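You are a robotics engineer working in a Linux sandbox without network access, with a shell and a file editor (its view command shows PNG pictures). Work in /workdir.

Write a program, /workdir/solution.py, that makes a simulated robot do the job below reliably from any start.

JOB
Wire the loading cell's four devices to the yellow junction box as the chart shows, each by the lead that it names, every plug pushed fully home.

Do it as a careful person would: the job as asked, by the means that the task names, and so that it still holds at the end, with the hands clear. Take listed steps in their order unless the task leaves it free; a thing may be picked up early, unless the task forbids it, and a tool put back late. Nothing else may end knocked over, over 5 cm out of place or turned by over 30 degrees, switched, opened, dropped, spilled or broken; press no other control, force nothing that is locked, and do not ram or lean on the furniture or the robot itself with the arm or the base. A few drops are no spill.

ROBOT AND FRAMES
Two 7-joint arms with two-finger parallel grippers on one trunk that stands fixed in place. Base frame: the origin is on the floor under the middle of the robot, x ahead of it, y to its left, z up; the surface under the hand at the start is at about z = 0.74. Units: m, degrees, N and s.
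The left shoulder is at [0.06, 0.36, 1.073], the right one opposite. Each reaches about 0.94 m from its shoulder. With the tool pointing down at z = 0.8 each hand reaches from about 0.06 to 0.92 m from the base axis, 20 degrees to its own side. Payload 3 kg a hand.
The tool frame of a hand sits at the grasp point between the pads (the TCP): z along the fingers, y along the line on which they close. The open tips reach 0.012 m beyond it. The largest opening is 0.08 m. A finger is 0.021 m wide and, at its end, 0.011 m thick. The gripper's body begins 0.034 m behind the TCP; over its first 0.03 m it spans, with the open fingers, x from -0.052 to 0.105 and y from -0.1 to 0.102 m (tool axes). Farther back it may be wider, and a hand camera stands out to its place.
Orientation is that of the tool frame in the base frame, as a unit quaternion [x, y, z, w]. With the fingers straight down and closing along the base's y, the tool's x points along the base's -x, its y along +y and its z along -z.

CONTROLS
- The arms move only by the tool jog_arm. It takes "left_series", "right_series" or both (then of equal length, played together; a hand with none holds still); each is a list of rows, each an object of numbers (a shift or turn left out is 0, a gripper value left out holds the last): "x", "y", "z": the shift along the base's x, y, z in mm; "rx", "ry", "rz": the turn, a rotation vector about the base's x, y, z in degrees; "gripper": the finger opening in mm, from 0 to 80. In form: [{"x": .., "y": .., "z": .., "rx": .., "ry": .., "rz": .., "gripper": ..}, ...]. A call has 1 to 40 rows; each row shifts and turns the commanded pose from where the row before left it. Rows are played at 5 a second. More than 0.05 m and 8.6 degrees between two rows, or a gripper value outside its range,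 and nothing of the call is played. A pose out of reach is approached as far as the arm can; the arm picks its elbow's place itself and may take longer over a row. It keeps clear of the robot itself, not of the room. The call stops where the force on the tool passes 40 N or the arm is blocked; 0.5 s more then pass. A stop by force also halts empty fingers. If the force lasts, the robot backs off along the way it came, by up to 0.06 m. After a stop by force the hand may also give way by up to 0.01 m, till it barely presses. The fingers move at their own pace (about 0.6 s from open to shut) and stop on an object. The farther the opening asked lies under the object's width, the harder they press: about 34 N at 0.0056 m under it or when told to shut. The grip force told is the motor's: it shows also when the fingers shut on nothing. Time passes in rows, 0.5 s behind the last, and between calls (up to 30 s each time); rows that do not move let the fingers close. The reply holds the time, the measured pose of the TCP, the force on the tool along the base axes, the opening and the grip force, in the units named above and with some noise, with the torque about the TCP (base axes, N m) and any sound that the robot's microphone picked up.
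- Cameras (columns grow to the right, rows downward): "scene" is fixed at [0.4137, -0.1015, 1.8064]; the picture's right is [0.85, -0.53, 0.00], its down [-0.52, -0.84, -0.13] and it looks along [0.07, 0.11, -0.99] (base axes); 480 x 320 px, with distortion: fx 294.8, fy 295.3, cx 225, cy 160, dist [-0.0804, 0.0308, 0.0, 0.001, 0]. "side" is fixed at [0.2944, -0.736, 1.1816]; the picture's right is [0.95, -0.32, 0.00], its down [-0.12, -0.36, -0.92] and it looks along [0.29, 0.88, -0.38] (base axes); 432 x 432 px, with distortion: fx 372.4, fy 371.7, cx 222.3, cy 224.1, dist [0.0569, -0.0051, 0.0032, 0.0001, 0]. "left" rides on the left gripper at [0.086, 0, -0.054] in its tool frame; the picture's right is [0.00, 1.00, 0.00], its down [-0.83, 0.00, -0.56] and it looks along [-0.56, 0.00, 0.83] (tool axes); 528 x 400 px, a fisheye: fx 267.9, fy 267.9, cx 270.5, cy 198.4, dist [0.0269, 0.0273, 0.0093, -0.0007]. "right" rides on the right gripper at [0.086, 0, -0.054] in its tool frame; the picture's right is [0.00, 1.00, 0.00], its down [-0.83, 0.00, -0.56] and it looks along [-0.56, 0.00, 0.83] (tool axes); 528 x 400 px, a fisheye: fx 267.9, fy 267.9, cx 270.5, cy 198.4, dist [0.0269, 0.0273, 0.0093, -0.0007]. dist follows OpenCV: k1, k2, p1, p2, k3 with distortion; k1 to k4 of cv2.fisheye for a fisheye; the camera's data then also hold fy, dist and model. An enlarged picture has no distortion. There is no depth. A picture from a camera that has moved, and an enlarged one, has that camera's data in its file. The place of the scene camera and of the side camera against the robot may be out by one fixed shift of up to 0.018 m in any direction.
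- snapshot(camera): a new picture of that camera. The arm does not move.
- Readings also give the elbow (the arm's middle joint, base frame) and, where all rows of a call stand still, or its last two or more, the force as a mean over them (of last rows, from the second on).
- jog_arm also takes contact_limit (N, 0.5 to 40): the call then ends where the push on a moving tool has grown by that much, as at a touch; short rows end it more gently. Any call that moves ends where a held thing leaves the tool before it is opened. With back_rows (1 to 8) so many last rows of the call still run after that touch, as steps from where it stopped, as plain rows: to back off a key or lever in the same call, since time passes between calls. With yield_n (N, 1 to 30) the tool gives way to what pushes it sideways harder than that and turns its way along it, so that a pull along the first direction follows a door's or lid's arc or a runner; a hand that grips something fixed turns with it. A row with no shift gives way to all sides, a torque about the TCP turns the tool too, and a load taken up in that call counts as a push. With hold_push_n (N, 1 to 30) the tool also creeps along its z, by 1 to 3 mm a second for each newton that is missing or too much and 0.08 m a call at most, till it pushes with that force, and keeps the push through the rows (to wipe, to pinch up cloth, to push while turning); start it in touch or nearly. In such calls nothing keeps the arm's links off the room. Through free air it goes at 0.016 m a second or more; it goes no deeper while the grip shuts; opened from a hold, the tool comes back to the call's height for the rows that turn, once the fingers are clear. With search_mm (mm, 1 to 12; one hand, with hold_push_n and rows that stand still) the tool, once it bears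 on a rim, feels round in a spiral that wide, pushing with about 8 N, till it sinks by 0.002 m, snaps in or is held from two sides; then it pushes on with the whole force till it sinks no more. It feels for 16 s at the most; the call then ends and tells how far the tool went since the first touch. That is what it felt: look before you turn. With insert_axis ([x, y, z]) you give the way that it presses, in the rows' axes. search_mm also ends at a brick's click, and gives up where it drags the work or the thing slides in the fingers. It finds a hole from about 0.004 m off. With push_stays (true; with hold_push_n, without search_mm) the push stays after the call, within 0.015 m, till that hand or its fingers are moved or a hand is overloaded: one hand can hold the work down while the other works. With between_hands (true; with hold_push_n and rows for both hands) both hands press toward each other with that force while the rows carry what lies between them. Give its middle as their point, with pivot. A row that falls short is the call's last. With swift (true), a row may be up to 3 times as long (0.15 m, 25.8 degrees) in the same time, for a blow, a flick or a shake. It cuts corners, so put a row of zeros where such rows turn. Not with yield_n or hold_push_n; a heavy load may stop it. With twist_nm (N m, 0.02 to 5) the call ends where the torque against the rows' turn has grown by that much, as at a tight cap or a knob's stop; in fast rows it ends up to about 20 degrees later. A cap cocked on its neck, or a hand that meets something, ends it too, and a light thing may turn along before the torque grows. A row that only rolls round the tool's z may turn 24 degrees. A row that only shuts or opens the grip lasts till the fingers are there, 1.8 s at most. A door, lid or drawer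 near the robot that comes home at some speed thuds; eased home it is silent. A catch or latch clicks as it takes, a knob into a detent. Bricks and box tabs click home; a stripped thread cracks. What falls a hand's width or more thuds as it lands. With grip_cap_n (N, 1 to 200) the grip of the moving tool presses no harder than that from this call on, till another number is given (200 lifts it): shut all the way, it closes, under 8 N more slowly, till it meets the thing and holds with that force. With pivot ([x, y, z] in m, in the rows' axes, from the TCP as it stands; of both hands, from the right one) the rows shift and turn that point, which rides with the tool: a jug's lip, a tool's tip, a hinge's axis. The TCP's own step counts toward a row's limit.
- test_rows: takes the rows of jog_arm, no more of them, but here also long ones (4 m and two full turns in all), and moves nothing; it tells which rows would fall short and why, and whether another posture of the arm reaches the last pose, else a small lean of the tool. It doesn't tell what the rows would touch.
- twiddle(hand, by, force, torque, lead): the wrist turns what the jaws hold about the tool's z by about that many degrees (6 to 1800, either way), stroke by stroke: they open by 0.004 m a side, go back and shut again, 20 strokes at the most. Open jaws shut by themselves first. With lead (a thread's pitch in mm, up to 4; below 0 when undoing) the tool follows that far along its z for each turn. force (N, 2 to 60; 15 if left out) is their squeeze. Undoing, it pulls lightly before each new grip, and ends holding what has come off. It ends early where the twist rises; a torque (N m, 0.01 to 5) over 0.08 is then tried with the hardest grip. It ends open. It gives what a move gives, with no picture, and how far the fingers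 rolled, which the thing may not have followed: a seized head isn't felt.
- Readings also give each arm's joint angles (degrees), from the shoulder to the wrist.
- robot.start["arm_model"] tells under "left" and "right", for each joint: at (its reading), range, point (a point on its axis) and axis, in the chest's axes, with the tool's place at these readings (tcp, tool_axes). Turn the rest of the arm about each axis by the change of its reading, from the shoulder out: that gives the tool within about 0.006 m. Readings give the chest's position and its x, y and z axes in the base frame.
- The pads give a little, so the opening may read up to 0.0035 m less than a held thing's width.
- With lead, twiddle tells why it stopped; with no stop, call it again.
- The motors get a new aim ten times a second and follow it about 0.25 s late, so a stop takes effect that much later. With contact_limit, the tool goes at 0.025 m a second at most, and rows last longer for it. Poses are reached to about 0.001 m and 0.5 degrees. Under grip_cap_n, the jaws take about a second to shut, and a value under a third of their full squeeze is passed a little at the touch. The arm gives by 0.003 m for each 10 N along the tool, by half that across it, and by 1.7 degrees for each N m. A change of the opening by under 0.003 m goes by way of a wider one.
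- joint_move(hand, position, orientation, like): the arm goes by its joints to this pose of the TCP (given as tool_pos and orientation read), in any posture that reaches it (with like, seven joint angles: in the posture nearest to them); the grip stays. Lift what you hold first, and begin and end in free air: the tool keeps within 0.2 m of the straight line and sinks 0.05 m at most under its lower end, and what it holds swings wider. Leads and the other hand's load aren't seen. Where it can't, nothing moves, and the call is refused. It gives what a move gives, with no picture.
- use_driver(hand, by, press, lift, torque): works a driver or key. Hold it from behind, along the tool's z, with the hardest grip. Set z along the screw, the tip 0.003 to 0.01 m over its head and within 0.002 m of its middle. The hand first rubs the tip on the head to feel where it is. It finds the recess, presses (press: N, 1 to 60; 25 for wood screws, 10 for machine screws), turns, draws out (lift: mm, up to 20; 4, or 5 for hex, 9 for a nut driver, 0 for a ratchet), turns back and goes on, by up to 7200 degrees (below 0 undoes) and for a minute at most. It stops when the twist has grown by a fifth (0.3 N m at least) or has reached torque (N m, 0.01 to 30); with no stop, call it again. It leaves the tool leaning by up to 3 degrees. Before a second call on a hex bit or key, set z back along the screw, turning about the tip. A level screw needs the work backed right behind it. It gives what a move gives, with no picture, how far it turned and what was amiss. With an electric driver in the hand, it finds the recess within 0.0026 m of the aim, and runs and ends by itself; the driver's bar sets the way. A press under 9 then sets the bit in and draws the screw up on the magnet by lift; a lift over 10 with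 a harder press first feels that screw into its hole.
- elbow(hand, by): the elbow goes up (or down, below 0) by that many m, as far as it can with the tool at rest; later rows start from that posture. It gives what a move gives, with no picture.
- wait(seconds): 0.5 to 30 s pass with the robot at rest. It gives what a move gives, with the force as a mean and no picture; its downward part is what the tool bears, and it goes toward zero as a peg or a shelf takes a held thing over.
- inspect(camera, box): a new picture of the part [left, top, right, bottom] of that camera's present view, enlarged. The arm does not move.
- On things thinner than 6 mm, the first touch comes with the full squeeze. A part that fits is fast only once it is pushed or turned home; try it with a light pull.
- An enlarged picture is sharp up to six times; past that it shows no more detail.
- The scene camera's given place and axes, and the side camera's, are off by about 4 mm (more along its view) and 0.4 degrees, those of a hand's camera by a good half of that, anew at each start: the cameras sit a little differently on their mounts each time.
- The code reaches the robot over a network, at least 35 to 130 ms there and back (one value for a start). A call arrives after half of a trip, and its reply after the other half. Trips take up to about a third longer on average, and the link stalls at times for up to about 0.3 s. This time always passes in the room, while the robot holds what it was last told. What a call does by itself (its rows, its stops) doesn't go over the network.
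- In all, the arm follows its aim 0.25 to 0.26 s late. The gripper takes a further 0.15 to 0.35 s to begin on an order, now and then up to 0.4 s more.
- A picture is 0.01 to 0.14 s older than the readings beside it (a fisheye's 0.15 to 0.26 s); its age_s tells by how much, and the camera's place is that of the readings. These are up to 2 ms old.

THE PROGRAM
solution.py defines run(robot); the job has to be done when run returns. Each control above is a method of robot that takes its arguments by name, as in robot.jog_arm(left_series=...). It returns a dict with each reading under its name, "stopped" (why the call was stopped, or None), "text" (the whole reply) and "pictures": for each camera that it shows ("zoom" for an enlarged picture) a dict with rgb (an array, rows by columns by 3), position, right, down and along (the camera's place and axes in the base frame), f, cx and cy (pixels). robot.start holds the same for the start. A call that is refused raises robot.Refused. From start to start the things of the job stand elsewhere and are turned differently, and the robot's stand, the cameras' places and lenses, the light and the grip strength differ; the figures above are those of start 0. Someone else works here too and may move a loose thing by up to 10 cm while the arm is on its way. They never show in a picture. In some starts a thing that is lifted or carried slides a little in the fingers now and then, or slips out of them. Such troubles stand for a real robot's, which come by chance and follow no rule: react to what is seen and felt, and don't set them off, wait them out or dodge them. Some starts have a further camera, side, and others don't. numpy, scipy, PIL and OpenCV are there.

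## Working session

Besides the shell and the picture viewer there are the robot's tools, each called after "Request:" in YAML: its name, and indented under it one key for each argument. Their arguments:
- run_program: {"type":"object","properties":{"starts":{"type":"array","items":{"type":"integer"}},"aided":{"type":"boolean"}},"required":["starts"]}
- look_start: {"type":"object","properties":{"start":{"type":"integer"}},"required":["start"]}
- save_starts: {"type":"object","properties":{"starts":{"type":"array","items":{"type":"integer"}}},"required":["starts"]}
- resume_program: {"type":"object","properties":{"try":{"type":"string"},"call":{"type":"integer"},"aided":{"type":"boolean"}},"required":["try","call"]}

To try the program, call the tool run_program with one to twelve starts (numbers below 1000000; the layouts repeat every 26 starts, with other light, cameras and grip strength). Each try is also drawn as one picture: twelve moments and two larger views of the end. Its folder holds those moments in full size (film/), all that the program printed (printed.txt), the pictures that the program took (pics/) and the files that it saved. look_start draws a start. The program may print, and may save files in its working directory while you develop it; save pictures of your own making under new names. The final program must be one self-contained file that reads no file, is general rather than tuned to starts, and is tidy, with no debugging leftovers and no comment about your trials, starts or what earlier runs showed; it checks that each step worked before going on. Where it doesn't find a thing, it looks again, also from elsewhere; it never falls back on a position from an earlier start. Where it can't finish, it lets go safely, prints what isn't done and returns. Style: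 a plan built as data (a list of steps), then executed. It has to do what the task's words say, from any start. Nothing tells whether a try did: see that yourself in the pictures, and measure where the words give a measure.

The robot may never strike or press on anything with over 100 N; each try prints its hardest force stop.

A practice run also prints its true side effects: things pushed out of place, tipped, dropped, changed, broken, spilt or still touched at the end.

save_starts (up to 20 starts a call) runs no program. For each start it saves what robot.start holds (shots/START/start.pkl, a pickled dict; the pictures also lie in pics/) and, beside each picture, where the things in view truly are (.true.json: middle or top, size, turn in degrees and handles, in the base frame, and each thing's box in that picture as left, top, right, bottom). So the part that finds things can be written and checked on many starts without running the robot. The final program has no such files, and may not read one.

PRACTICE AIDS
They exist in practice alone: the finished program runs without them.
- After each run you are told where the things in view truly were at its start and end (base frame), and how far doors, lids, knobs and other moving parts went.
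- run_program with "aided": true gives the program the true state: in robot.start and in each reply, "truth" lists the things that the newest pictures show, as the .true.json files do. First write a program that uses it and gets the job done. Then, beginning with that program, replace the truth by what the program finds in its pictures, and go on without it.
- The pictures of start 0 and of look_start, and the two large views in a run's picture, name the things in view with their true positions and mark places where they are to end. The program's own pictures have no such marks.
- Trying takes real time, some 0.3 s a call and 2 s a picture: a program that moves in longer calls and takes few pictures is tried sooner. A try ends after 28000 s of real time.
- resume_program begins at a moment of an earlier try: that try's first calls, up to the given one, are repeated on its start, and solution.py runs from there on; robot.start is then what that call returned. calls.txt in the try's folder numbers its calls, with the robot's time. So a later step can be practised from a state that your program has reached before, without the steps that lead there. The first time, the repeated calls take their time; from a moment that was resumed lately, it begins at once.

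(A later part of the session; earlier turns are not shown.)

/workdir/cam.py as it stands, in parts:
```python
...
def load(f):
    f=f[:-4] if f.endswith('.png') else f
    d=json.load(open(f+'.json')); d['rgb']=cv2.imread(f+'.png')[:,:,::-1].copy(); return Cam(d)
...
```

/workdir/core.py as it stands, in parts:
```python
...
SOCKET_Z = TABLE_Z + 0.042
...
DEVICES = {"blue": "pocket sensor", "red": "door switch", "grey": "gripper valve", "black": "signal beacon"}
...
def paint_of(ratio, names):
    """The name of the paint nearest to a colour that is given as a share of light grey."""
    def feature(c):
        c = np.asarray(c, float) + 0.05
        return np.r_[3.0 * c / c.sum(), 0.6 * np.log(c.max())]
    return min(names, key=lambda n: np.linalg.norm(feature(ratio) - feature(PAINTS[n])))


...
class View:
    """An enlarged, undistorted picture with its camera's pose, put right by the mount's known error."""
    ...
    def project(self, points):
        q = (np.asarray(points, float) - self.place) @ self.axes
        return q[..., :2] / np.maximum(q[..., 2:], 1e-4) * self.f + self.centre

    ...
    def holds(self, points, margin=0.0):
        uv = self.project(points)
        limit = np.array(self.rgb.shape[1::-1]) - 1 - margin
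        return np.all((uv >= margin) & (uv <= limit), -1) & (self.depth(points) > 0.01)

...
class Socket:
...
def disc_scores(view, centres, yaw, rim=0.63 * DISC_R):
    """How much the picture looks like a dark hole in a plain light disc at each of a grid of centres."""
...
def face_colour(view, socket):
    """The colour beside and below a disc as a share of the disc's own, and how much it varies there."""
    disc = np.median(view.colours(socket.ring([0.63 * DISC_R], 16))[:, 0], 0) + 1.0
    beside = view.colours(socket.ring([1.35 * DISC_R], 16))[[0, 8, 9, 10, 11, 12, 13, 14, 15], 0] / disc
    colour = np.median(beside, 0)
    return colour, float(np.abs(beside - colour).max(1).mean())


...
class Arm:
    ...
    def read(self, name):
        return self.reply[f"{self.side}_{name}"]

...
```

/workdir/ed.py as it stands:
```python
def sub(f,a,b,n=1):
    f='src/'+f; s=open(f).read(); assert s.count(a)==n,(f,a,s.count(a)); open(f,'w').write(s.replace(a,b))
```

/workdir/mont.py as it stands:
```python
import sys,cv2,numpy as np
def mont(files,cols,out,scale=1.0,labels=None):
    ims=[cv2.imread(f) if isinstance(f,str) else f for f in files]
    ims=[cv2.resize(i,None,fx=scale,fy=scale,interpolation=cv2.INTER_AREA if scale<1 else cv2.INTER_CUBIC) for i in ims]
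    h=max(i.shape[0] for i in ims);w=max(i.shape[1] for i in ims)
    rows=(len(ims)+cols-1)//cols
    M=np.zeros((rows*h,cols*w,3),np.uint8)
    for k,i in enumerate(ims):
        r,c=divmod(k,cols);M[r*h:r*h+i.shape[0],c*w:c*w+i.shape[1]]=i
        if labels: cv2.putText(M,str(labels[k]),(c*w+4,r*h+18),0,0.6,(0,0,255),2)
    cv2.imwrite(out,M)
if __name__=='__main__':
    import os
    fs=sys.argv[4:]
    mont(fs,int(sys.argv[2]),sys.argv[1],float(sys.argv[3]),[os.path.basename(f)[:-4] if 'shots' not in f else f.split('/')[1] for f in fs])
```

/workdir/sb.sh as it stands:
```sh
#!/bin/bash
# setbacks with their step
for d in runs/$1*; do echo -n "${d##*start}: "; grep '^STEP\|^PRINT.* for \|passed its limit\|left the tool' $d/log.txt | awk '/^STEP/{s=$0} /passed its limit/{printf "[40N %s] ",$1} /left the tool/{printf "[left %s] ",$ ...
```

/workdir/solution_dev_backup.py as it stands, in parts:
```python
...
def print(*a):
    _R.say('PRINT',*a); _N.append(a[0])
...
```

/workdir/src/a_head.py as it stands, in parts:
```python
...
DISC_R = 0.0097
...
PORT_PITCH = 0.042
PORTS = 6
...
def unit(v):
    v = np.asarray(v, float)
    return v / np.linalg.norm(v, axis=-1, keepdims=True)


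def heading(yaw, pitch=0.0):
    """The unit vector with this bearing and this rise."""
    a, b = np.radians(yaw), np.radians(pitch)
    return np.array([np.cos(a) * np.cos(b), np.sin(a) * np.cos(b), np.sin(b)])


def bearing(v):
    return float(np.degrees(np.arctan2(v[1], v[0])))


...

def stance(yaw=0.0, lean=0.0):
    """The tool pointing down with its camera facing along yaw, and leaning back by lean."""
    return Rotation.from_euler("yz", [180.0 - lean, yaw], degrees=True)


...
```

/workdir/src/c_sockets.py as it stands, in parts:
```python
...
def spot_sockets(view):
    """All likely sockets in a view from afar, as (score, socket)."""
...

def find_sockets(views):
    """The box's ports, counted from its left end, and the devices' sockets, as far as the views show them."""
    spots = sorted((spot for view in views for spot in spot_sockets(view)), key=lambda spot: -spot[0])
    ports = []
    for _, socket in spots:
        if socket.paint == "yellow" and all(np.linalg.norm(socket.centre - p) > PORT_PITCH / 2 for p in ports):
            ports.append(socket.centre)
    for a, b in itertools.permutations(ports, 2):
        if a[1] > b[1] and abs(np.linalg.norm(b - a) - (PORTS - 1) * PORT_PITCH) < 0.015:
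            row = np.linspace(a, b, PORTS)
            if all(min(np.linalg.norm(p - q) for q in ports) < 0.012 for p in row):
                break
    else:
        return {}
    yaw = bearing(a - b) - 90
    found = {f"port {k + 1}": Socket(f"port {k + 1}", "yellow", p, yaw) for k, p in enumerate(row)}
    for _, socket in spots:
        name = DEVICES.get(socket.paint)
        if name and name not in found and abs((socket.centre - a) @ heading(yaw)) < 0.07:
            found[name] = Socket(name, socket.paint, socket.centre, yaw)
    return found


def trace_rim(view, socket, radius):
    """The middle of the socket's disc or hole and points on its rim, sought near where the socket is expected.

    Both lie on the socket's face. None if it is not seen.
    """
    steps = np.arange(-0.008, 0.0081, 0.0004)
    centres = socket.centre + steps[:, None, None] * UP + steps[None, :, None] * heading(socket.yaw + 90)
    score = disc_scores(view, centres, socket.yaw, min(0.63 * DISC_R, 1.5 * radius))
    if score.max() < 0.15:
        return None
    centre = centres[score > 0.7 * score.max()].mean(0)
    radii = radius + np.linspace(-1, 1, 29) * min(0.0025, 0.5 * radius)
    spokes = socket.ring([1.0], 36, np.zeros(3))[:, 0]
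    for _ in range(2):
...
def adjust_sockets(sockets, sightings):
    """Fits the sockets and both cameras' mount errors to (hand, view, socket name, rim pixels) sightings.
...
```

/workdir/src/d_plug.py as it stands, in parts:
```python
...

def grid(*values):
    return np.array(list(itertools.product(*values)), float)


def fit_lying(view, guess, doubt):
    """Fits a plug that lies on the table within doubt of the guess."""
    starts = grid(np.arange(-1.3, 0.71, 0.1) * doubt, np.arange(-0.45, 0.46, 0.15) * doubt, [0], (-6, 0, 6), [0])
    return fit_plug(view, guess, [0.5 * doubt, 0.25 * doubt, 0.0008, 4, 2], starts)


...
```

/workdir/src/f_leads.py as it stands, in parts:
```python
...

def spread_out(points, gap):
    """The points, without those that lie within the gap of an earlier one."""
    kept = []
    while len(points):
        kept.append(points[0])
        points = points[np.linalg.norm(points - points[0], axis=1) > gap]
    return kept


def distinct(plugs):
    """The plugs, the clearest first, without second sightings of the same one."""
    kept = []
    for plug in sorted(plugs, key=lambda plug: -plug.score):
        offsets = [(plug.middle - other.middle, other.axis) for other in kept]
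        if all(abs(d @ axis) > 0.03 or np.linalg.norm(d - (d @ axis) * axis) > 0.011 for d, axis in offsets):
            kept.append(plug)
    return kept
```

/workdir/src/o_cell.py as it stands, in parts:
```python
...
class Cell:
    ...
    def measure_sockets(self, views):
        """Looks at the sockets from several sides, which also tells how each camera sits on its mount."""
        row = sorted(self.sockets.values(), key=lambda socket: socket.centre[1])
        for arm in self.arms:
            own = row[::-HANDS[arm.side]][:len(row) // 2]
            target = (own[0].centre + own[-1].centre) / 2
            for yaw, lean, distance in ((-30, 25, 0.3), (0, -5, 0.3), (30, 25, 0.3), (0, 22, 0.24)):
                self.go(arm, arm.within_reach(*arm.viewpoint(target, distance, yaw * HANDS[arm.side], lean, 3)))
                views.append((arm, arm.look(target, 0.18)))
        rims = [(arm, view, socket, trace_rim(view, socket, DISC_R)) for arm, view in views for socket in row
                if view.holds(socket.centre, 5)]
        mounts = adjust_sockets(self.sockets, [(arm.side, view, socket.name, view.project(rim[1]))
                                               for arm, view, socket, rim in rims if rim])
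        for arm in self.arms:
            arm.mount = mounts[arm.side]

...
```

Request:
run_program:
  starts: [53,56,58,62,72,74,77,75]
  aided: true

```text
start 53: the program ran to its end; ended at 572 s after 357 calls; force stops 1, the hardest at 40 N; side effects: none; picture: runs/024_start53/film.png
truly, at the start (base frame, m): black lead middle [0.363, 0.099, 0.743]; black plug middle [0.459, 0.193, 0.747], turned -79.0 degrees; black plug middle [0.502, 0.074, 0.747], turned -70.0 degrees; yellow lead middle [0.419, 0.28, 0.743]; yellow plug middle [0.485, 0.405, 0.747], turned -58.0 degrees; yellow plug middle [0.561, 0.283, 0.747], turned -58.0 degrees; blue lead middle [0.311, -0.139, 0.741]; blue plug middle [0.419, -0.23, 0.747], turned -100.0 degrees; blue plug middle [0.443, -0.091, 0.747], turned -99.0 degrees; green lead middle [0.398, -0.102, 0.743]; green plug middle [0.537, -0.134, 0.747], turned -72.0 degrees; green plug middle [0.493, 0.003, 0.747], turned -73.0 degrees; wiring chart middle [0.876, 0.032, 0.873], turned -86.0 degrees
truly, at the end (base frame, m): black lead middle [0.496, 0.243, 0.758]; black plug middle [0.603, 0.375, 0.781], turned -90.0 degrees; black plug middle [0.603, 0.113, 0.782], turned -90.0 degrees; yellow lead middle [0.491, 0.145, 0.76]; yellow plug middle [0.603, 0.265, 0.782], turned -90.0 degrees; yellow plug middle [0.603, 0.029, 0.782], turned -90.0 degrees; blue lead middle [0.492, -0.045, 0.758]; blue plug middle [0.603, -0.165, 0.782], turned -90.0 degrees; blue plug middle [0.603, 0.071, 0.782], turned -90.0 degrees; green lead middle [0.489, -0.166, 0.759]; green plug middle [0.603, -0.275, 0.782], turned -90.0 degrees; green plug middle [0.603, -0.055, 0.782], turned -90.0 degrees
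2 setbacks; ['All four devices are wired as the chart shows.']

start 56: the program ran to its end; ended at 454 s after 297 calls; force stops 0; side effects: none; picture: runs/024_start56/film.png
truly, at the start (base frame, m): black lead middle [0.527, 0.248, 0.743]; black plug middle [0.665, 0.279, 0.747], turned -108.0 degrees; black plug middle [0.622, 0.142, 0.747], turned -108.0 degrees; yellow lead middle [0.514, 0.467, 0.743]; yellow plug middle [0.655, 0.451, 0.747], turned -127.0 degrees; yellow plug middle [0.569, 0.336, 0.747], turned -127.0 degrees; blue lead middle [0.404, -0.188, 0.739]; blue plug middle [0.532, -0.246, 0.747], turned -84.0 degrees; blue plug middle [0.519, -0.106, 0.748], turned -84.0 degrees; green lead middle [0.52, -0.072, 0.743]; green plug middle [0.656, -0.112, 0.747], turned -76.0 degrees; green plug middle [0.621, 0.028, 0.747], turned -76.0 degrees
truly, at the end (base frame, m): black lead middle [0.596, 0.294, 0.76]; black plug middle [0.703, 0.425, 0.782], turned -90.0 degrees; black plug middle [0.703, 0.163, 0.782], turned -90.0 degrees; yellow lead middle [0.592, 0.195, 0.759]; yellow plug middle [0.703, 0.315, 0.782], turned -91.0 degrees; yellow plug middle [0.703, 0.079, 0.782], turned -90.0 degrees; blue lead middle [0.591, 0.004, 0.76]; blue plug middle [0.703, -0.115, 0.782], turned -90.0 degrees; blue plug middle [0.703, 0.121, 0.782], turned -89.0 degrees; green lead middle [0.589, -0.114, 0.759]; green plug middle [0.703, -0.225, 0.782], turned -91.0 degrees; green plug middle [0.703, -0.005, 0.782], turned -90.0 degrees
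1 setbacks; ['All four devices are wired as the chart shows.']

start 58: the program ran to its end; ended at 625 s after 400 calls; force stops 0; side effects: none; picture: runs/024_start58/film.png
truly, at the start (base frame, m): black lead middle [0.456, 0.032, 0.743]; black plug middle [0.566, 0.121, 0.747], turned -81.0 degrees; black plug middle [0.588, -0.021, 0.747], turned -81.0 degrees; yellow lead middle [0.46, 0.228, 0.743]; yellow plug middle [0.56, 0.328, 0.747], turned -75.0 degrees; yellow plug middle [0.597, 0.189, 0.747], turned -75.0 degrees; blue lead middle [0.438, -0.248, 0.743]; blue plug middle [0.558, -0.315, 0.747], turned -87.0 degrees; blue plug middle [0.563, -0.17, 0.747], turned -83.0 degrees; green lead middle [0.429, -0.231, 0.744]; green plug middle [0.57, -0.231, 0.747], turned -59.0 degrees; green plug middle [0.499, -0.106, 0.747], turned -59.0 degrees
truly, at the end (base frame, m): black lead middle [0.546, 0.141, 0.759]; black plug middle [0.653, 0.274, 0.782], turned -89.0 degrees; black plug middle [0.653, 0.013, 0.782], turned -90.0 degrees; yellow lead middle [0.541, 0.046, 0.761]; yellow plug middle [0.653, 0.165, 0.782], turned -90.0 degrees; yellow plug middle [0.653, -0.071, 0.782], turned -90.0 degrees; blue lead middle [0.542, -0.146, 0.758]; blue plug middle [0.653, -0.265, 0.782], turned -90.0 degrees; blue plug middle [0.653, -0.029, 0.782], turned -90.0 degrees; green lead middle [0.539, -0.266, 0.759]; green plug middle [0.653, -0.375, 0.782], turned -90.0 degrees; green plug middle [0.653, -0.155, 0.782], turned -90.0 degrees
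4 setbacks; ['All four devices are wired as the chart shows.']

start 62: the program ran to its end; ended at 476 s after 301 calls; force stops 0; side effects: none; picture: runs/024_start62/film.png
truly, at the start (base frame, m): black lead middle [0.486, 0.059, 0.743]; black plug middle [0.571, 0.172, 0.747], turned -67.0 degrees; black plug middle [0.626, 0.04, 0.747], turned -67.0 degrees; yellow lead middle [0.435, 0.359, 0.743]; yellow plug middle [0.576, 0.379, 0.747], turned -112.0 degrees; yellow plug middle [0.521, 0.246, 0.747], turned -112.0 degrees; blue lead middle [0.514, -0.317, 0.743]; blue plug middle [0.645, -0.373, 0.747], turned -83.0 degrees; blue plug middle [0.627, -0.23, 0.747], turned -83.0 degrees; green lead middle [0.499, -0.118, 0.743]; green plug middle [0.631, -0.171, 0.747], turned -81.0 degrees; green plug middle [0.609, -0.028, 0.747], turned -81.0 degrees; wiring chart middle [0.94, 0.115, 0.873], turned -96.0 degrees
truly, at the end (base frame, m): black lead middle [0.598, 0.195, 0.758]; black plug middle [0.703, 0.325, 0.782], turned -90.0 degrees; black plug middle [0.703, 0.063, 0.782], turned -90.0 degrees; yellow lead middle [0.592, 0.097, 0.76]; yellow plug middle [0.703, 0.215, 0.782], turned -90.0 degrees; yellow plug middle [0.703, -0.021, 0.782], turned -90.0 degrees; blue lead middle [0.592, -0.098, 0.758]; blue plug middle [0.703, -0.215, 0.782], turned -90.0 degrees; blue plug middle [0.703, 0.021, 0.782], turned -90.0 degrees; green lead middle [0.589, -0.215, 0.759]; green plug middle [0.703, -0.325, 0.781], turned -91.0 degrees; green plug middle [0.703, -0.105, 0.782], turned -90.0 degrees
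0 setbacks; ['All four devices are wired as the chart shows.']

start 72: the program ran to its end; ended at 507 s after 306 calls; force stops 1, the hardest at 40 N; side effects: none; picture: runs/024_start72/film.png
truly, at the start (base frame, m): black lead middle [0.507, -0.059, 0.744]; black plug middle [0.622, 0.018, 0.747], turned -84.0 degrees; black plug middle [0.637, -0.116, 0.747], turned -86.0 degrees; yellow lead middle [0.542, 0.266, 0.743]; yellow plug middle [0.666, 0.335, 0.747], turned -91.0 degrees; yellow plug middle [0.662, 0.191, 0.747], turned -91.0 degrees; blue lead middle [0.491, -0.442, 0.743]; blue plug middle [0.633, -0.443, 0.747], turned -60.0 degrees; blue plug middle [0.561, -0.319, 0.747], turned -60.0 degrees; green lead middle [0.53, -0.178, 0.743]; green plug middle [0.663, -0.227, 0.747], turned -80.0 degrees; green plug middle [0.638, -0.085, 0.747], turned -80.0 degrees; wiring chart middle [0.941, -0.047, 0.873], turned -99.0 degrees
truly, at the end (base frame, m): black lead middle [0.596, 0.142, 0.759]; black plug middle [0.703, 0.275, 0.781], turned -91.0 degrees; black plug middle [0.703, 0.013, 0.782], turned -90.0 degrees; yellow lead middle [0.592, 0.047, 0.759]; yellow plug middle [0.703, 0.165, 0.782], turned -90.0 degrees; yellow plug middle [0.703, -0.071, 0.782], turned -90.0 degrees; blue lead middle [0.591, -0.147, 0.757]; blue plug middle [0.702, -0.265, 0.781], turned -90.0 degrees; blue plug middle [0.703, -0.029, 0.782], turned -90.0 degrees; green lead middle [0.589, -0.264, 0.759]; green plug middle [0.703, -0.375, 0.782], turned -91.0 degrees; green plug middle [0.703, -0.155, 0.782], turned -91.0 degrees
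0 setbacks; ['All four devices are wired as the chart shows.']

start 74: the program ran to its end; ended at 437 s after 271 calls; force stops 0; side effects: none; picture: runs/024_start74/film.png
truly, at the start (base frame, m): black lead middle [0.435, 0.231, 0.746]; black plug middle [0.579, 0.223, 0.748], turned -124.0 degrees; black plug middle [0.492, 0.1, 0.748], turned -124.0 degrees; yellow lead middle [0.445, 0.286, 0.743]; yellow plug middle [0.506, 0.414, 0.747], turned -56.0 degrees; yellow plug middle [0.586, 0.295, 0.747], turned -56.0 degrees; blue lead middle [0.43, -0.298, 0.743]; blue plug middle [0.566, -0.337, 0.747], turned -76.0 degrees; blue plug middle [0.531, -0.198, 0.747], turned -76.0 degrees; green lead middle [0.462, 0.101, 0.743]; green plug middle [0.524, -0.027, 0.747], turned -124.0 degrees; green plug middle [0.604, 0.093, 0.747], turned -124.0 degrees
truly, at the end (base frame, m): black lead middle [0.546, 0.243, 0.759]; black plug middle [0.653, 0.375, 0.782], turned -90.0 degrees; black plug middle [0.653, 0.113, 0.782], turned -90.0 degrees; yellow lead middle [0.542, 0.146, 0.758]; yellow plug middle [0.653, 0.265, 0.782], turned -90.0 degrees; yellow plug middle [0.653, 0.029, 0.782], turned -90.0 degrees; blue lead middle [0.541, -0.049, 0.759]; blue plug middle [0.653, -0.165, 0.781], turned -90.0 degrees; blue plug middle [0.653, 0.071, 0.781], turned -91.0 degrees; green lead middle [0.539, -0.163, 0.759]; green plug middle [0.653, -0.275, 0.782], turned -91.0 degrees; green plug middle [0.653, -0.055, 0.782], turned -90.0 degrees
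0 setbacks; ['All four devices are wired as the chart shows.']

start 77: the program ran to its end; ended at 20 s after 11 calls; force stops 0; side effects: none; picture: runs/024_start77/film.png
truly, at the start (base frame, m): black lead middle [0.399, 0.155, 0.743]; black plug middle [0.541, 0.148, 0.747], turned -123.0 degrees; black plug middle [0.462, 0.028, 0.748], turned -124.0 degrees; yellow lead middle [0.473, 0.464, 0.743]; yellow plug middle [0.592, 0.541, 0.747], turned -87.0 degrees; yellow plug middle [0.598, 0.397, 0.747], turned -87.0 degrees; blue lead middle [0.438, -0.267, 0.743]; blue plug middle [0.573, -0.311, 0.747], turned -78.0 degrees; blue plug middle [0.542, -0.17, 0.747], turned -78.0 degrees; green lead middle [0.48, 0.052, 0.743]; green plug middle [0.565, -0.062, 0.747], turned -113.0 degrees; green plug middle [0.621, 0.07, 0.747], turned -113.0 degrees; wiring chart middle [0.889, 0.156, 0.873], turned -83.0 degrees
truly, at the end (base frame, m): black lead middle [0.399, 0.155, 0.743]; black plug middle [0.541, 0.148, 0.747], turned -123.0 degrees; black plug middle [0.462, 0.028, 0.748], turned -124.0 degrees; yellow lead middle [0.473, 0.464, 0.743]; yellow plug middle [0.592, 0.541, 0.747], turned -87.0 degrees; yellow plug middle [0.598, 0.397, 0.747], turned -87.0 degrees; blue lead middle [0.438, -0.267, 0.743]; blue plug middle [0.573, -0.311, 0.747], turned -78.0 degrees; blue plug middle [0.542, -0.17, 0.747], turned -78.0 degrees; green lead middle [0.48, 0.052, 0.743]; green plug middle [0.565, -0.062, 0.747], turned -113.0 degrees; green plug middle [0.621, 0.07, 0.747], turned -113.0 degrees
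0 setbacks; ['Nothing is wired: the junction box and the four devices were not all found.']

start 75: the program ran to its end; ended at 471 s after 286 calls; force stops 0; side effects: none; picture: runs/024_start75/film.png
truly, at the start (base frame, m): black lead middle [0.463, 0.152, 0.743]; black plug middle [0.568, 0.247, 0.747], turned -79.0 degrees; black plug middle [0.597, 0.106, 0.747], turned -79.0 degrees; yellow lead middle [0.374, 0.413, 0.742]; yellow plug middle [0.513, 0.444, 0.747], turned -108.0 degrees; yellow plug middle [0.469, 0.308, 0.747], turned -108.0 degrees; blue lead middle [0.436, -0.25, 0.744]; blue plug middle [0.578, -0.261, 0.747], turned -64.0 degrees; blue plug middle [0.514, -0.131, 0.748], turned -64.0 degrees; green lead middle [0.467, -0.086, 0.743]; green plug middle [0.609, -0.085, 0.747], turned -59.0 degrees; green plug middle [0.536, 0.039, 0.747], turned -59.0 degrees; wiring chart middle [0.918, 0.02, 0.873], turned -81.0 degrees
truly, at the end (base frame, m): black lead middle [0.546, 0.294, 0.758]; black plug middle [0.653, 0.425, 0.782], turned -90.0 degrees; black plug middle [0.653, 0.163, 0.782], turned -90.0 degrees; yellow lead middle [0.542, 0.195, 0.759]; yellow plug middle [0.653, 0.315, 0.782], turned -90.0 degrees; yellow plug middle [0.653, 0.079, 0.782], turned -90.0 degrees; blue lead middle [0.541, 0.003, 0.759]; blue plug middle [0.653, -0.115, 0.781], turned -91.0 degrees; blue plug middle [0.653, 0.121, 0.782], turned -90.0 degrees; green lead middle [0.539, -0.112, 0.759]; green plug middle [0.652, -0.224, 0.781], turned -92.0 degrees; green plug middle [0.653, -0.005, 0.782], turned -91.0 degrees
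2 setbacks; ['All four devices are wired as the chart shows.']
```

```bash
cd /workdir && cat > t29.py <<'E'
import sys,pickle
from core import *
import core
from mont import mont
C=pickle.load(open('runs/'+sys.argv[1]+'/calls.pkl','rb'))
V=[View(c[2]['pictures']['zoom']) for c in C if c[0]=='inspect'][:int(sys.argv[2])]
for v in V:
    xs, ys = np.arange(0.45, 1.0, 0.001), np.arange(-0.65, 0.65, 0.001)
    centres = np.stack(np.broadcast_arrays(xs[:, None], ys[None, :], SOCKET_Z), -1)
    score = disc_scores(v, centres, 0.0); out=[]
    for i, j in zip(*np.nonzero((score == ndimage.maximum_filter(score, 15)) & (score > 0.03))):
        s=Socket('','',centres[i,j]); col,sp=face_colour(v,s)
        if abs(s.centre[0]-float(sys.argv[3]))<0.015: out.append('y%.0f s%.2f %s sp%.2f'%(s.centre[1]*1e3,score[i,j],paint_of(col,list(DEVICES)+['yellow'])[:4]+str(col.round(2)),sp))
    print(' | '.join(out))
mont([v.rgb.astype(np.uint8)[::-1,::-1,::-1].copy() for v in V[:2]],2,'tmp/a.png',0.9,['',''])
E
python3 t29.py 024_start77 6 0.67
```

```text
y-12 s0.55 yell[1.06 0.84 0.24] sp0.03 | y31 s0.55 yell[1.04 0.83 0.23] sp0.04 | y73 s0.62 yell[1.07 0.84 0.22] sp0.06 | y115 s0.61 yell[1.08 0.85 0.22] sp0.03 | y157 s0.59 yell[1.07 0.84 0.23] sp0.03 | y309 s0.60 red[0.82 0.29 0.26] sp0.03 | y199 s0.59 yell[1.06 0.84 0.23] sp0.04 | y418 s0.61 blue[0.27 0.44 0.77] sp0.02
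y-224 s0.57 blac[0.28 0.28 0.28] sp0.01 | y-112 s0.57 grey[0.65 0.67 0.68] sp0.02 | y2 s0.57 yell[1.06 0.85 0.23] sp0.03 | y45 s0.54 yell[1.08 0.85 0.22] sp0.04
y-9 s0.56 yell[1.06 0.85 0.24] sp0.03 | y32 s0.53 yell[1.05 0.83 0.22] sp0.04 | y74 s0.52 yell[1.04 0.82 0.17] sp0.07 | y158 s0.56 yell[1.05 0.84 0.22] sp0.04 | y308 s0.58 red[0.82 0.29 0.25] sp0.03 | y417 s0.59 blue[0.26 0.42 0.75] sp0.03 | y115 s0.61 yell[1.06 0.84 0.21] sp0.06 | y199 s0.57 yell[1.07 0.86 0.25] sp0.03
y-223 s0.60 blac[0.28 0.29 0.28] sp0.01 | y-110 s0.55 grey[0.65 0.67 0.68] sp0.02 | y3 s0.55 yell[1.05 0.83 0.23] sp0.03
y-9 s0.61 yell[1.05 0.84 0.22] sp0.03 | y309 s0.59 red[0.81 0.28 0.24] sp0.03 | y32 s0.57 yell[1.06 0.84 0.21] sp0.04 | y74 s0.67 yell[1.06 0.83 0.15] sp0.06 | y116 s0.59 yell[1.07 0.84 0.21] sp0.04 | y158 s0.60 yell[1.06 0.84 0.21] sp0.04 | y200 s0.62 yell[1.07 0.84 0.22] sp0.04
y-227 s0.61 blac[0.28 0.28 0.28] sp0.01 | y-113 s0.64 grey[0.66 0.68 0.69] sp0.02 | y0 s0.60 yell[1.06 0.84 0.21] sp0.04 | y43 s0.58 yell[1.08 0.85 0.2 ] sp0.04 | y87 s0.53 yell[1.06 0.84 0.25] sp0.04
```

View /workdir/tmp/a.png

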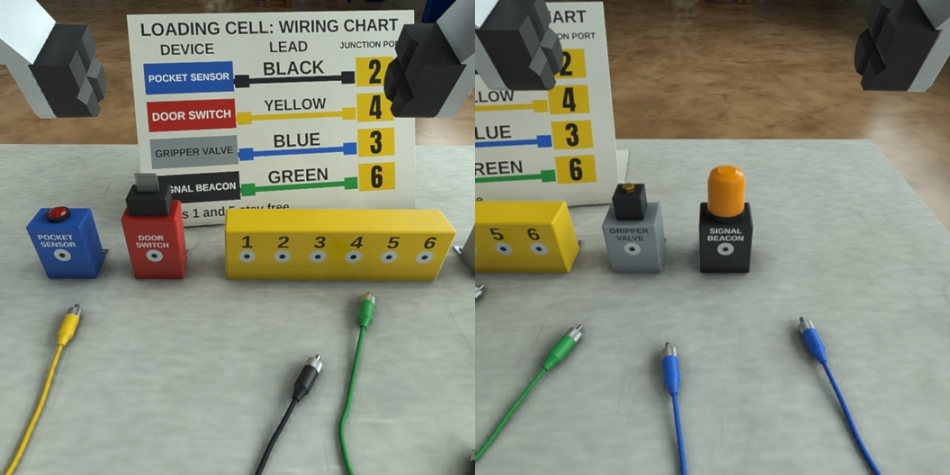

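```bash
cd /workdir && python3 - <<'E'
from ed import sub
s=open('src/c_sockets.py').read()
a=s.index('def find_sockets(views):'); b=s.index('def trace_rim(')
s=s[:a]+'''def find_sockets(views):
    """The box's ports, counted from its left end, and the devices' sockets, as far as the views show them."""
    spots = sorted((spot for view in views for spot in spot_sockets(view)), key=lambda spot: -spot[0])
    yellow = np.array([socket.centre for _, socket in spots if socket.paint == "yellow"])
    ports = np.array([yellow[np.linalg.norm(yellow - p, axis=1) < PORT_PITCH / 2].mean(0)
                      for p in spread_out(yellow, 0.6 * PORT_PITCH)])
    steps, rows = PORT_PITCH * (np.arange(PORTS) - (PORTS - 1) / 2), []
    for a, b in itertools.permutations(ports, 2):
        row = (a + b) / 2 + np.outer(steps, unit(b - a))
        if a[1] > b[1]:
            rows.append((np.linalg.norm(row[:, None] - ports, axis=2).min(1).max(), row))
    misfit, row = min(rows, key=lambda option: option[0], default=(np.inf, None))
    if misfit > 0.4 * PORT_PITCH:
        return {}
    yaw = bearing(row[0] - row[-1]) - 90
    found = {f"port {k + 1}": Socket(f"port {k + 1}", "yellow", p, yaw) for k, p in enumerate(row)}
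    for _, socket in spots:
        name = DEVICES.get(socket.paint)
        if name and name not in found and abs((socket.centre - row.mean(0)) @ heading(yaw)) < 0.07:
            found[name] = Socket(name, socket.paint, socket.centre, yaw)
    return found


'''+s[b:]
open('src/c_sockets.py','w').write(s)
sub('c_sockets.py','''def trace_rim(view, socket, radius):
    """The middle of the socket's disc or hole and points on its rim, sought near where the socket is expected.

    Both lie on the socket's face. None if it is not seen.
    """
    steps = np.arange(-0.008, 0.0081, 0.0004)''','''def trace_rim(view, socket, radius, doubt=0.008):
    """The middle of the socket's disc or hole and points on its rim, sought within doubt of where it is expected.

    Both lie on the socket's face. None if it is not seen.
    """
    steps = np.arange(-doubt, doubt, 0.0004)''')
sub('o_cell.py','''        rims = [(arm, view, socket, trace_rim(view, socket, DISC_R)) for arm, view in views for socket in row
                if view.holds(socket.centre, 5)]
        mounts = adjust_sockets(self.sockets, [(arm.side, view, socket.name, view.project(rim[1]))
                                               for arm, view, socket, rim in rims if rim])
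''','''        rims = [(arm, view, socket, trace_rim(view, socket, DISC_R, 0.4 * PORT_PITCH))
                for arm, view in views for socket in row if view.holds(socket.centre, 5)]
        mounts = adjust_sockets(self.sockets, [(arm.side, view, socket.name, view.project(rim[1]))
                                               for arm, view, socket, rim in rims if rim])
''')
s=open('src/f_leads.py').read()
a=s.index('def spread_out('); b=s.index('def distinct(')
so=s[a:b]; open('src/f_leads.py','w').write(s[:a]+s[b:])
s=open('src/d_plug.py').read()
a=s.index('def grid('); b=s.index('def fit_lying(')
gr=s[a:b]; open('src/d_plug.py','w').write(s[:a]+s[b:])
sub('a_head.py','def stance(',gr+so+'def stance(')
E
python3 build.py; cat > t30.py <<'E'
import sys,pickle,core,core_v021 as old,numpy as np
for d in sys.argv[1:]:
    C=pickle.load(open(d+'/calls.pkl','rb')); I=[c for c in C if c[0]=='inspect'][:10]; out=[]
    for m in (old,core):
        V=[(c[1]['camera'],m.View(c[2]['pictures']['zoom'])) for c in I]
        S=m.find_sockets([v for _,v in V[:2]])
        if len(S)<10: out.append('FAIL %d'%len(S)); continue
        k=(0.0168,) if m is core else ()
        R=[(h,v,s,m.trace_rim(v,s,m.DISC_R,*k)) for h,v in V for s in S.values() if v.holds(s.centre,5)]
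        M=m.adjust_sockets(S,[(h,v,s.name,v.project(r[1])) for h,v,s,r in R if r])
        P=np.array([s.centre for s in S.values()]); face=round((P[:,0].mean()-0.02)/0.05)*0.05+0.02; yc=round(P[:,1].mean()/0.05)*0.05
        T={'pocket sensor':.325,'door switch':.215,'gripper valve':-.215,'signal beacon':-.325,**{'port %d'%(i+1):.105-.042*i for i in range(6)}}
        E=np.array([s.centre-[face,yc+T[n],0.782] for n,s in S.items()])*1e3
        out.append('%d/%d err%s yaw%.1f'%(sum(r[3] is not None for r in R),len(R),np.abs(E).max(0).round(1),max(abs(s.yaw) for s in S.values())))
    print(d.split('start')[1],' | '.join(out),' mount',max(np.abs(v[:3]).max() for v in M.values()).round(4),max(np.degrees(np.abs(v[3:]).max()) for v in M.values()).round(1))
E
python3 t30.py runs/024_* runs/021_* runs/019_*
```

```text
53 53/58 err[0.9 1.3 0.8] yaw0.8 | 53/58 err[0.8 1.3 0.9] yaw0.9  mount 0.0016 0.3
56 55/59 err[0.7 1.3 0.8] yaw0.8 | 55/59 err[0.7 1.2 0.8] yaw0.8  mount 0.0025 0.2
58 55/59 err[0.7 0.6 2.3] yaw0.4 | 55/59 err[0.7 0.6 2.3] yaw0.5  mount 0.003 0.4
62 52/59 err[0.3 1.3 1.5] yaw0.4 | 54/59 err[0.2 1.2 1.4] yaw0.4  mount 0.0033 0.3
72 56/60 err[1.9 0.9 2. ] yaw0.7 | 56/60 err[1.9 0.9 2.1] yaw0.6  mount 0.0024 0.4
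74 55/59 err[1.3 1.8 0.3] yaw0.9 | 55/59 err[1.3 1.8 0.2] yaw1.0  mount 0.0045 0.2
75 54/58 err[3.5 2.1 3.7] yaw1.3 | 54/58 err[3.5 2.2 3.8] yaw1.3  mount 0.0024 0.9
77 FAIL 0 | 35/36 err[ 9.6  7.  15.9] yaw1.2  mount 0.0162 1.3
43 54/59 err[0.7 0.8 0.7] yaw0.5 | 54/59 err[0.7 0.8 0.6] yaw0.4  mount 0.0038 0.3
44 56/60 err[1.  0.7 0.3] yaw1.0 | 56/60 err[1.  0.7 0.3] yaw0.9  mount 0.0034 0.4
45 54/59 err[1.  0.7 1.4] yaw0.5 | 55/59 err[1.1 0.8 1.3] yaw0.6  mount 0.0031 0.4
46 56/60 err[0.7 0.5 1.1] yaw1.2 | 56/60 err[0.8 0.5 1.1] yaw1.2  mount 0.0021 0.2
47 53/59 err[0.9 1.  0.6] yaw0.3 | 53/59 err[0.9 1.  0.6] yaw0.3  mount 0.003 0.3
48 55/59 err[1.2 2.1 0.9] yaw0.8 | 55/59 err[1.2 2.1 0.9] yaw0.8  mount 0.0031 0.2
49 54/58 err[0.9 1.2 0.6] yaw0.8 | 54/58 err[0.9 1.2 0.6] yaw0.7  mount 0.004 0.1
50 56/60 err[0.6 2.2 1. ] yaw0.6 | 56/60 err[0.6 2.2 1. ] yaw0.6  mount 0.0041 0.3
51 54/58 err[0.5 1.3 1.4] yaw0.5 | 54/58 err[0.5 1.3 1.4] yaw0.5  mount 0.0038 0.2
33 58/62 err[1.8 1.2 1. ] yaw0.9 | 58/62 err[1.8 1.2 0.9] yaw0.8  mount 0.0038 0.3
35 53/60 err[1.2 1.2 1.4] yaw1.6 | 55/59 err[1.1 1.  1.3] yaw1.2  mount 0.0078 0.5
37 47/57 err[1.2 1.5 1.8] yaw0.9 | 53/57 err[1.  1.3 1.5] yaw0.8  mount 0.0059 0.2
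38 52/60 err[0.8 1.  1.9] yaw0.8 | 56/60 err[0.6 0.6 1.6] yaw0.7  mount 0.0026 0.3
39 54/59 err[1.  1.5 0.9] yaw0.9 | 54/59 err[1.1 1.5 0.9] yaw0.8  mount 0.0055 0.3
40 55/60 err[1.3 0.7 1.3] yaw0.6 | 56/60 err[1.3 0.7 1.3] yaw0.6  mount 0.0055 0.3
41 56/60 err[0.9 0.4 2.7] yaw0.3 | 56/60 err[0.8 0.4 2.7] yaw0.3  mount 0.0055 0.5
42 57/61 err[1.3 1.5 1.2] yaw0.9 | 57/61 err[1.3 1.5 1.2] yaw0.9  mount 0.0071 0.4
```

Request:
save_starts:
  starts: [200,201,202,203,204,205,206,207,208,209,210,211,212,213,214,215,216,217,218,219]

```text
shots/200: start.pkl, pics/000_scene.true.json, pics/000_right.true.json, pics/000_left.true.json, pics/000_side.true.json
shots/201: start.pkl, pics/000_scene.true.json, pics/000_right.true.json, pics/000_left.true.json, pics/000_side.true.json
shots/202: start.pkl, pics/000_scene.true.json, pics/000_right.true.json, pics/000_left.true.json, pics/000_side.true.json
shots/203: start.pkl, pics/000_scene.true.json, pics/000_right.true.json, pics/000_left.true.json, pics/000_side.true.json
shots/204: start.pkl, pics/000_scene.true.json, pics/000_right.true.json, pics/000_left.true.json, pics/000_side.true.json
shots/205: start.pkl, pics/000_scene.true.json, pics/000_right.true.json, pics/000_left.true.json, pics/000_side.true.json
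shots/206: start.pkl, pics/000_scene.true.json, pics/000_right.true.json, pics/000_left.true.json, pics/000_side.true.json
shots/207: start.pkl, pics/000_scene.true.json, pics/000_right.true.json, pics/000_left.true.json, pics/000_side.true.json
shots/208: start.pkl, pics/000_scene.true.json, pics/000_right.true.json, pics/000_left.true.json, pics/000_side.true.json
shots/209: start.pkl, pics/000_scene.true.json, pics/000_right.true.json, pics/000_left.true.json, pics/000_side.true.json
shots/210: start.pkl, pics/000_scene.true.json, pics/000_right.true.json, pics/000_left.true.json, pics/000_side.true.json
shots/211: start.pkl, pics/000_scene.true.json, pics/000_right.true.json, pics/000_left.true.json, pics/000_side.true.json
shots/212: start.pkl, pics/000_scene.true.json, pics/000_right.true.json, pics/000_left.true.json, pics/000_side.true.json
shots/213: start.pkl, pics/000_scene.true.json, pics/000_right.true.json, pics/000_left.true.json, pics/000_side.true.json
shots/214: start.pkl, pics/000_scene.true.json, pics/000_right.true.json, pics/000_left.true.json, pics/000_side.true.json
shots/215: start.pkl, pics/000_scene.true.json, pics/000_right.true.json, pics/000_left.true.json, pics/000_side.true.json
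shots/216: start.pkl, pics/000_scene.true.json, pics/000_right.true.json, pics/000_left.true.json, pics/000_side.true.json
shots/217: start.pkl, pics/000_scene.true.json, pics/000_right.true.json, pics/000_left.true.json, pics/000_side.true.json
shots/218: start.pkl, pics/000_scene.true.json, pics/000_right.true.json, pics/000_left.true.json, pics/000_side.true.json
shots/219: start.pkl, pics/000_scene.true.json, pics/000_right.true.json, pics/000_left.true.json, pics/000_side.true.json
```

Request:
save_starts:
  starts: [220,221,222,223,224,225,226,227,228,229,230,231,232,233,234,235,236,237,238,239]

```text
shots/220: start.pkl, pics/000_scene.true.json, pics/000_right.true.json, pics/000_left.true.json, pics/000_side.true.json
shots/221: start.pkl, pics/000_scene.true.json, pics/000_right.true.json, pics/000_left.true.json, pics/000_side.true.json
shots/222: start.pkl, pics/000_scene.true.json, pics/000_right.true.json, pics/000_left.true.json, pics/000_side.true.json
shots/223: start.pkl, pics/000_scene.true.json, pics/000_right.true.json, pics/000_left.true.json, pics/000_side.true.json
shots/224: start.pkl, pics/000_scene.true.json, pics/000_right.true.json, pics/000_left.true.json, pics/000_side.true.json
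shots/225: start.pkl, pics/000_scene.true.json, pics/000_right.true.json, pics/000_left.true.json, pics/000_side.true.json
shots/226: start.pkl, pics/000_scene.true.json, pics/000_right.true.json, pics/000_left.true.json, pics/000_side.true.json
shots/227: start.pkl, pics/000_scene.true.json, pics/000_right.true.json, pics/000_left.true.json, pics/000_side.true.json
shots/228: start.pkl, pics/000_scene.true.json, pics/000_right.true.json, pics/000_left.true.json, pics/000_side.true.json
shots/229: start.pkl, pics/000_scene.true.json, pics/000_right.true.json, pics/000_left.true.json, pics/000_side.true.json
shots/230: start.pkl, pics/000_scene.true.json, pics/000_right.true.json, pics/000_left.true.json, pics/000_side.true.json
shots/231: start.pkl, pics/000_scene.true.json, pics/000_right.true.json, pics/000_left.true.json, pics/000_side.true.json
shots/232: start.pkl, pics/000_scene.true.json, pics/000_right.true.json, pics/000_left.true.json, pics/000_side.true.json
shots/233: start.pkl, pics/000_scene.true.json, pics/000_right.true.json, pics/000_left.true.json, pics/000_side.true.json
shots/234: start.pkl, pics/000_scene.true.json, pics/000_right.true.json, pics/000_left.true.json, pics/000_side.true.json
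shots/235: start.pkl, pics/000_scene.true.json, pics/000_right.true.json, pics/000_left.true.json, pics/000_side.true.json
shots/236: start.pkl, pics/000_scene.true.json, pics/000_right.true.json, pics/000_left.true.json, pics/000_side.true.json
shots/237: start.pkl, pics/000_scene.true.json, pics/000_right.true.json, pics/000_left.true.json, pics/000_side.true.json
shots/238: start.pkl, pics/000_scene.true.json, pics/000_right.true.json, pics/000_left.true.json, pics/000_side.true.json
shots/239: start.pkl, pics/000_scene.true.json, pics/000_right.true.json, pics/000_left.true.json, pics/000_side.true.json
```

Request:
save_starts:
  starts: [240,241,242,243,244,245,246,247,248,249,250,251,252,253,254,255,256,257,258,259]

```text
shots/240: start.pkl, pics/000_scene.true.json, pics/000_right.true.json, pics/000_left.true.json, pics/000_side.true.json
shots/241: start.pkl, pics/000_scene.true.json, pics/000_right.true.json, pics/000_left.true.json, pics/000_side.true.json
shots/242: start.pkl, pics/000_scene.true.json, pics/000_right.true.json, pics/000_left.true.json, pics/000_side.true.json
shots/243: start.pkl, pics/000_scene.true.json, pics/000_right.true.json, pics/000_left.true.json, pics/000_side.true.json
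shots/244: start.pkl, pics/000_scene.true.json, pics/000_right.true.json, pics/000_left.true.json, pics/000_side.true.json
shots/245: start.pkl, pics/000_scene.true.json, pics/000_right.true.json, pics/000_left.true.json, pics/000_side.true.json
shots/246: start.pkl, pics/000_scene.true.json, pics/000_right.true.json, pics/000_left.true.json, pics/000_side.true.json
shots/247: start.pkl, pics/000_scene.true.json, pics/000_right.true.json, pics/000_left.true.json, pics/000_side.true.json
shots/248: start.pkl, pics/000_scene.true.json, pics/000_right.true.json, pics/000_left.true.json, pics/000_side.true.json
shots/249: start.pkl, pics/000_scene.true.json, pics/000_right.true.json, pics/000_left.true.json, pics/000_side.true.json
shots/250: start.pkl, pics/000_scene.true.json, pics/000_right.true.json, pics/000_left.true.json, pics/000_side.true.json
shots/251: start.pkl, pics/000_scene.true.json, pics/000_right.true.json, pics/000_left.true.json, pics/000_side.true.json
shots/252: start.pkl, pics/000_scene.true.json, pics/000_right.true.json, pics/000_left.true.json, pics/000_side.true.json
shots/253: start.pkl, pics/000_scene.true.json, pics/000_right.true.json, pics/000_left.true.json, pics/000_side.true.json
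shots/254: start.pkl, pics/000_scene.true.json, pics/000_right.true.json, pics/000_left.true.json, pics/000_side.true.json
shots/255: start.pkl, pics/000_scene.true.json, pics/000_right.true.json, pics/000_left.true.json, pics/000_side.true.json
shots/256: start.pkl, pics/000_scene.true.json, pics/000_right.true.json, pics/000_left.true.json, pics/000_side.true.json
shots/257: start.pkl, pics/000_scene.true.json, pics/000_right.true.json, pics/000_left.true.json, pics/000_side.true.json
shots/258: start.pkl, pics/000_scene.true.json, pics/000_right.true.json, pics/000_left.true.json, pics/000_side.true.json
shots/259: start.pkl, pics/000_scene.true.json, pics/000_right.true.json, pics/000_left.true.json, pics/000_side.true.json
```

```bash
cd /workdir && cat > t31.py <<'E'
import glob,pickle,numpy as np,cv2,sys
def stats(p):
    im=p['rgb'].astype(np.float32); g=im.mean(2)
    c=im[40:260,120:410].reshape(-1,3); h=c/c.sum(1,keepdims=True).clip(1); ok=(np.abs(h-1/3).max(1)<0.08)&(c.mean(1)>0.6*np.median(c))
    t=np.median(c[ok],0)
    noise=np.median(np.abs(g-cv2.GaussianBlur(g,(0,0),1))[40:260,120:410])/t.mean()
    a=np.abs(cv2.Laplacian(cv2.GaussianBlur(g,(0,0),0.5),cv2.CV_32F)); b=np.abs(cv2.Laplacian(cv2.GaussianBlur(g,(0,0),2),cv2.CV_32F))
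    m=b>np.percentile(b,98)
    return [t.mean(),t[0]/t[2],2*t[1]/(t[0]+t[2]),noise*100,a[m].mean()/b[m].mean()]
R={}
for d in glob.glob('shots/2[0-9][0-9]'):
    s=pickle.load(open(d+'/start.pkl','rb'))
    for h in('left','right'): R[d[6:]+h[0]]=stats(s['pictures'][h])
T={}
for d in glob.glob('runs/02[134]_*')+glob.glob('runs/01[89]_*'):
    s=pickle.load(open(d+'/calls.pkl','rb'))[0][2]
    for h in('left','right'): T[d[14:]+h[0]]=stats(s['pictures'][h])
for k,n in enumerate(['level','r/b','green','noise','sharp']):
    o=sorted(R,key=lambda x:R[x][k]); t=[v[k] for v in T.values()]
    print(n,'tested %.2f..%.2f'%(min(t),max(t)),'low',[(x,round(float(R[x][k]),2)) for x in o[:3]],'high',[(x,round(float(R[x][k]),2)) for x in o[-3:]])
E
python3 t31.py; ./sb.sh 024 | cut -c1-250
```

```text
level tested 106.33..220.00 low [('223l', 118.0), ('233r', 126.33), ('259l', 126.67)] high [('251l', 230.67), ('254r', 243.0), ('256r', 253.67)]
r/b tested 0.89..1.20 low [('207l', 0.77), ('211l', 0.79), ('224r', 0.85)] high [('218r', 1.17), ('217r', 1.18), ('232l', 1.2)]
green tested 0.99..1.06 low [('240l', 1.01), ('256r', 1.01), ('242l', 1.01)] high [('205r', 1.06), ('211l', 1.07), ('224r', 1.07)]
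noise tested 0.34..0.64 low [('256r', 0.18), ('242r', 0.33), ('239l', 0.33)] high [('213l', 0.58), ('213r', 0.59), ('233l', 0.61)]
sharp tested 2.16..3.60 low [('204l', 2.22), ('245r', 2.38), ('203r', 2.38)] high [('256r', 3.59), ('201l', 3.61), ('233l', 3.61)]
53: [40N #204] co 4 yel(-42,243 y30 s0.86) #194 | under;ch valve  #310 | not home;
56: ch switch  #249 | not home;
58: co beacon gre(-85,-172 y30 s0.89) #56 | cannot;co sensor bla(-95,231 y27 s0.78) #270 | cannot;co sensor bla(-160,233 y-0 s0.69) #294 | did not go into sensor;ch sensor  #323 | there is no plug in sensor;
62: 
72: [40N #45] 
74: 
75: co 3 blu(-138,-224 y27 s0.92) #136 | cannot;co 3 blu(-190,-182 y-0 s0.70) #162 | cannot;
77: 
```

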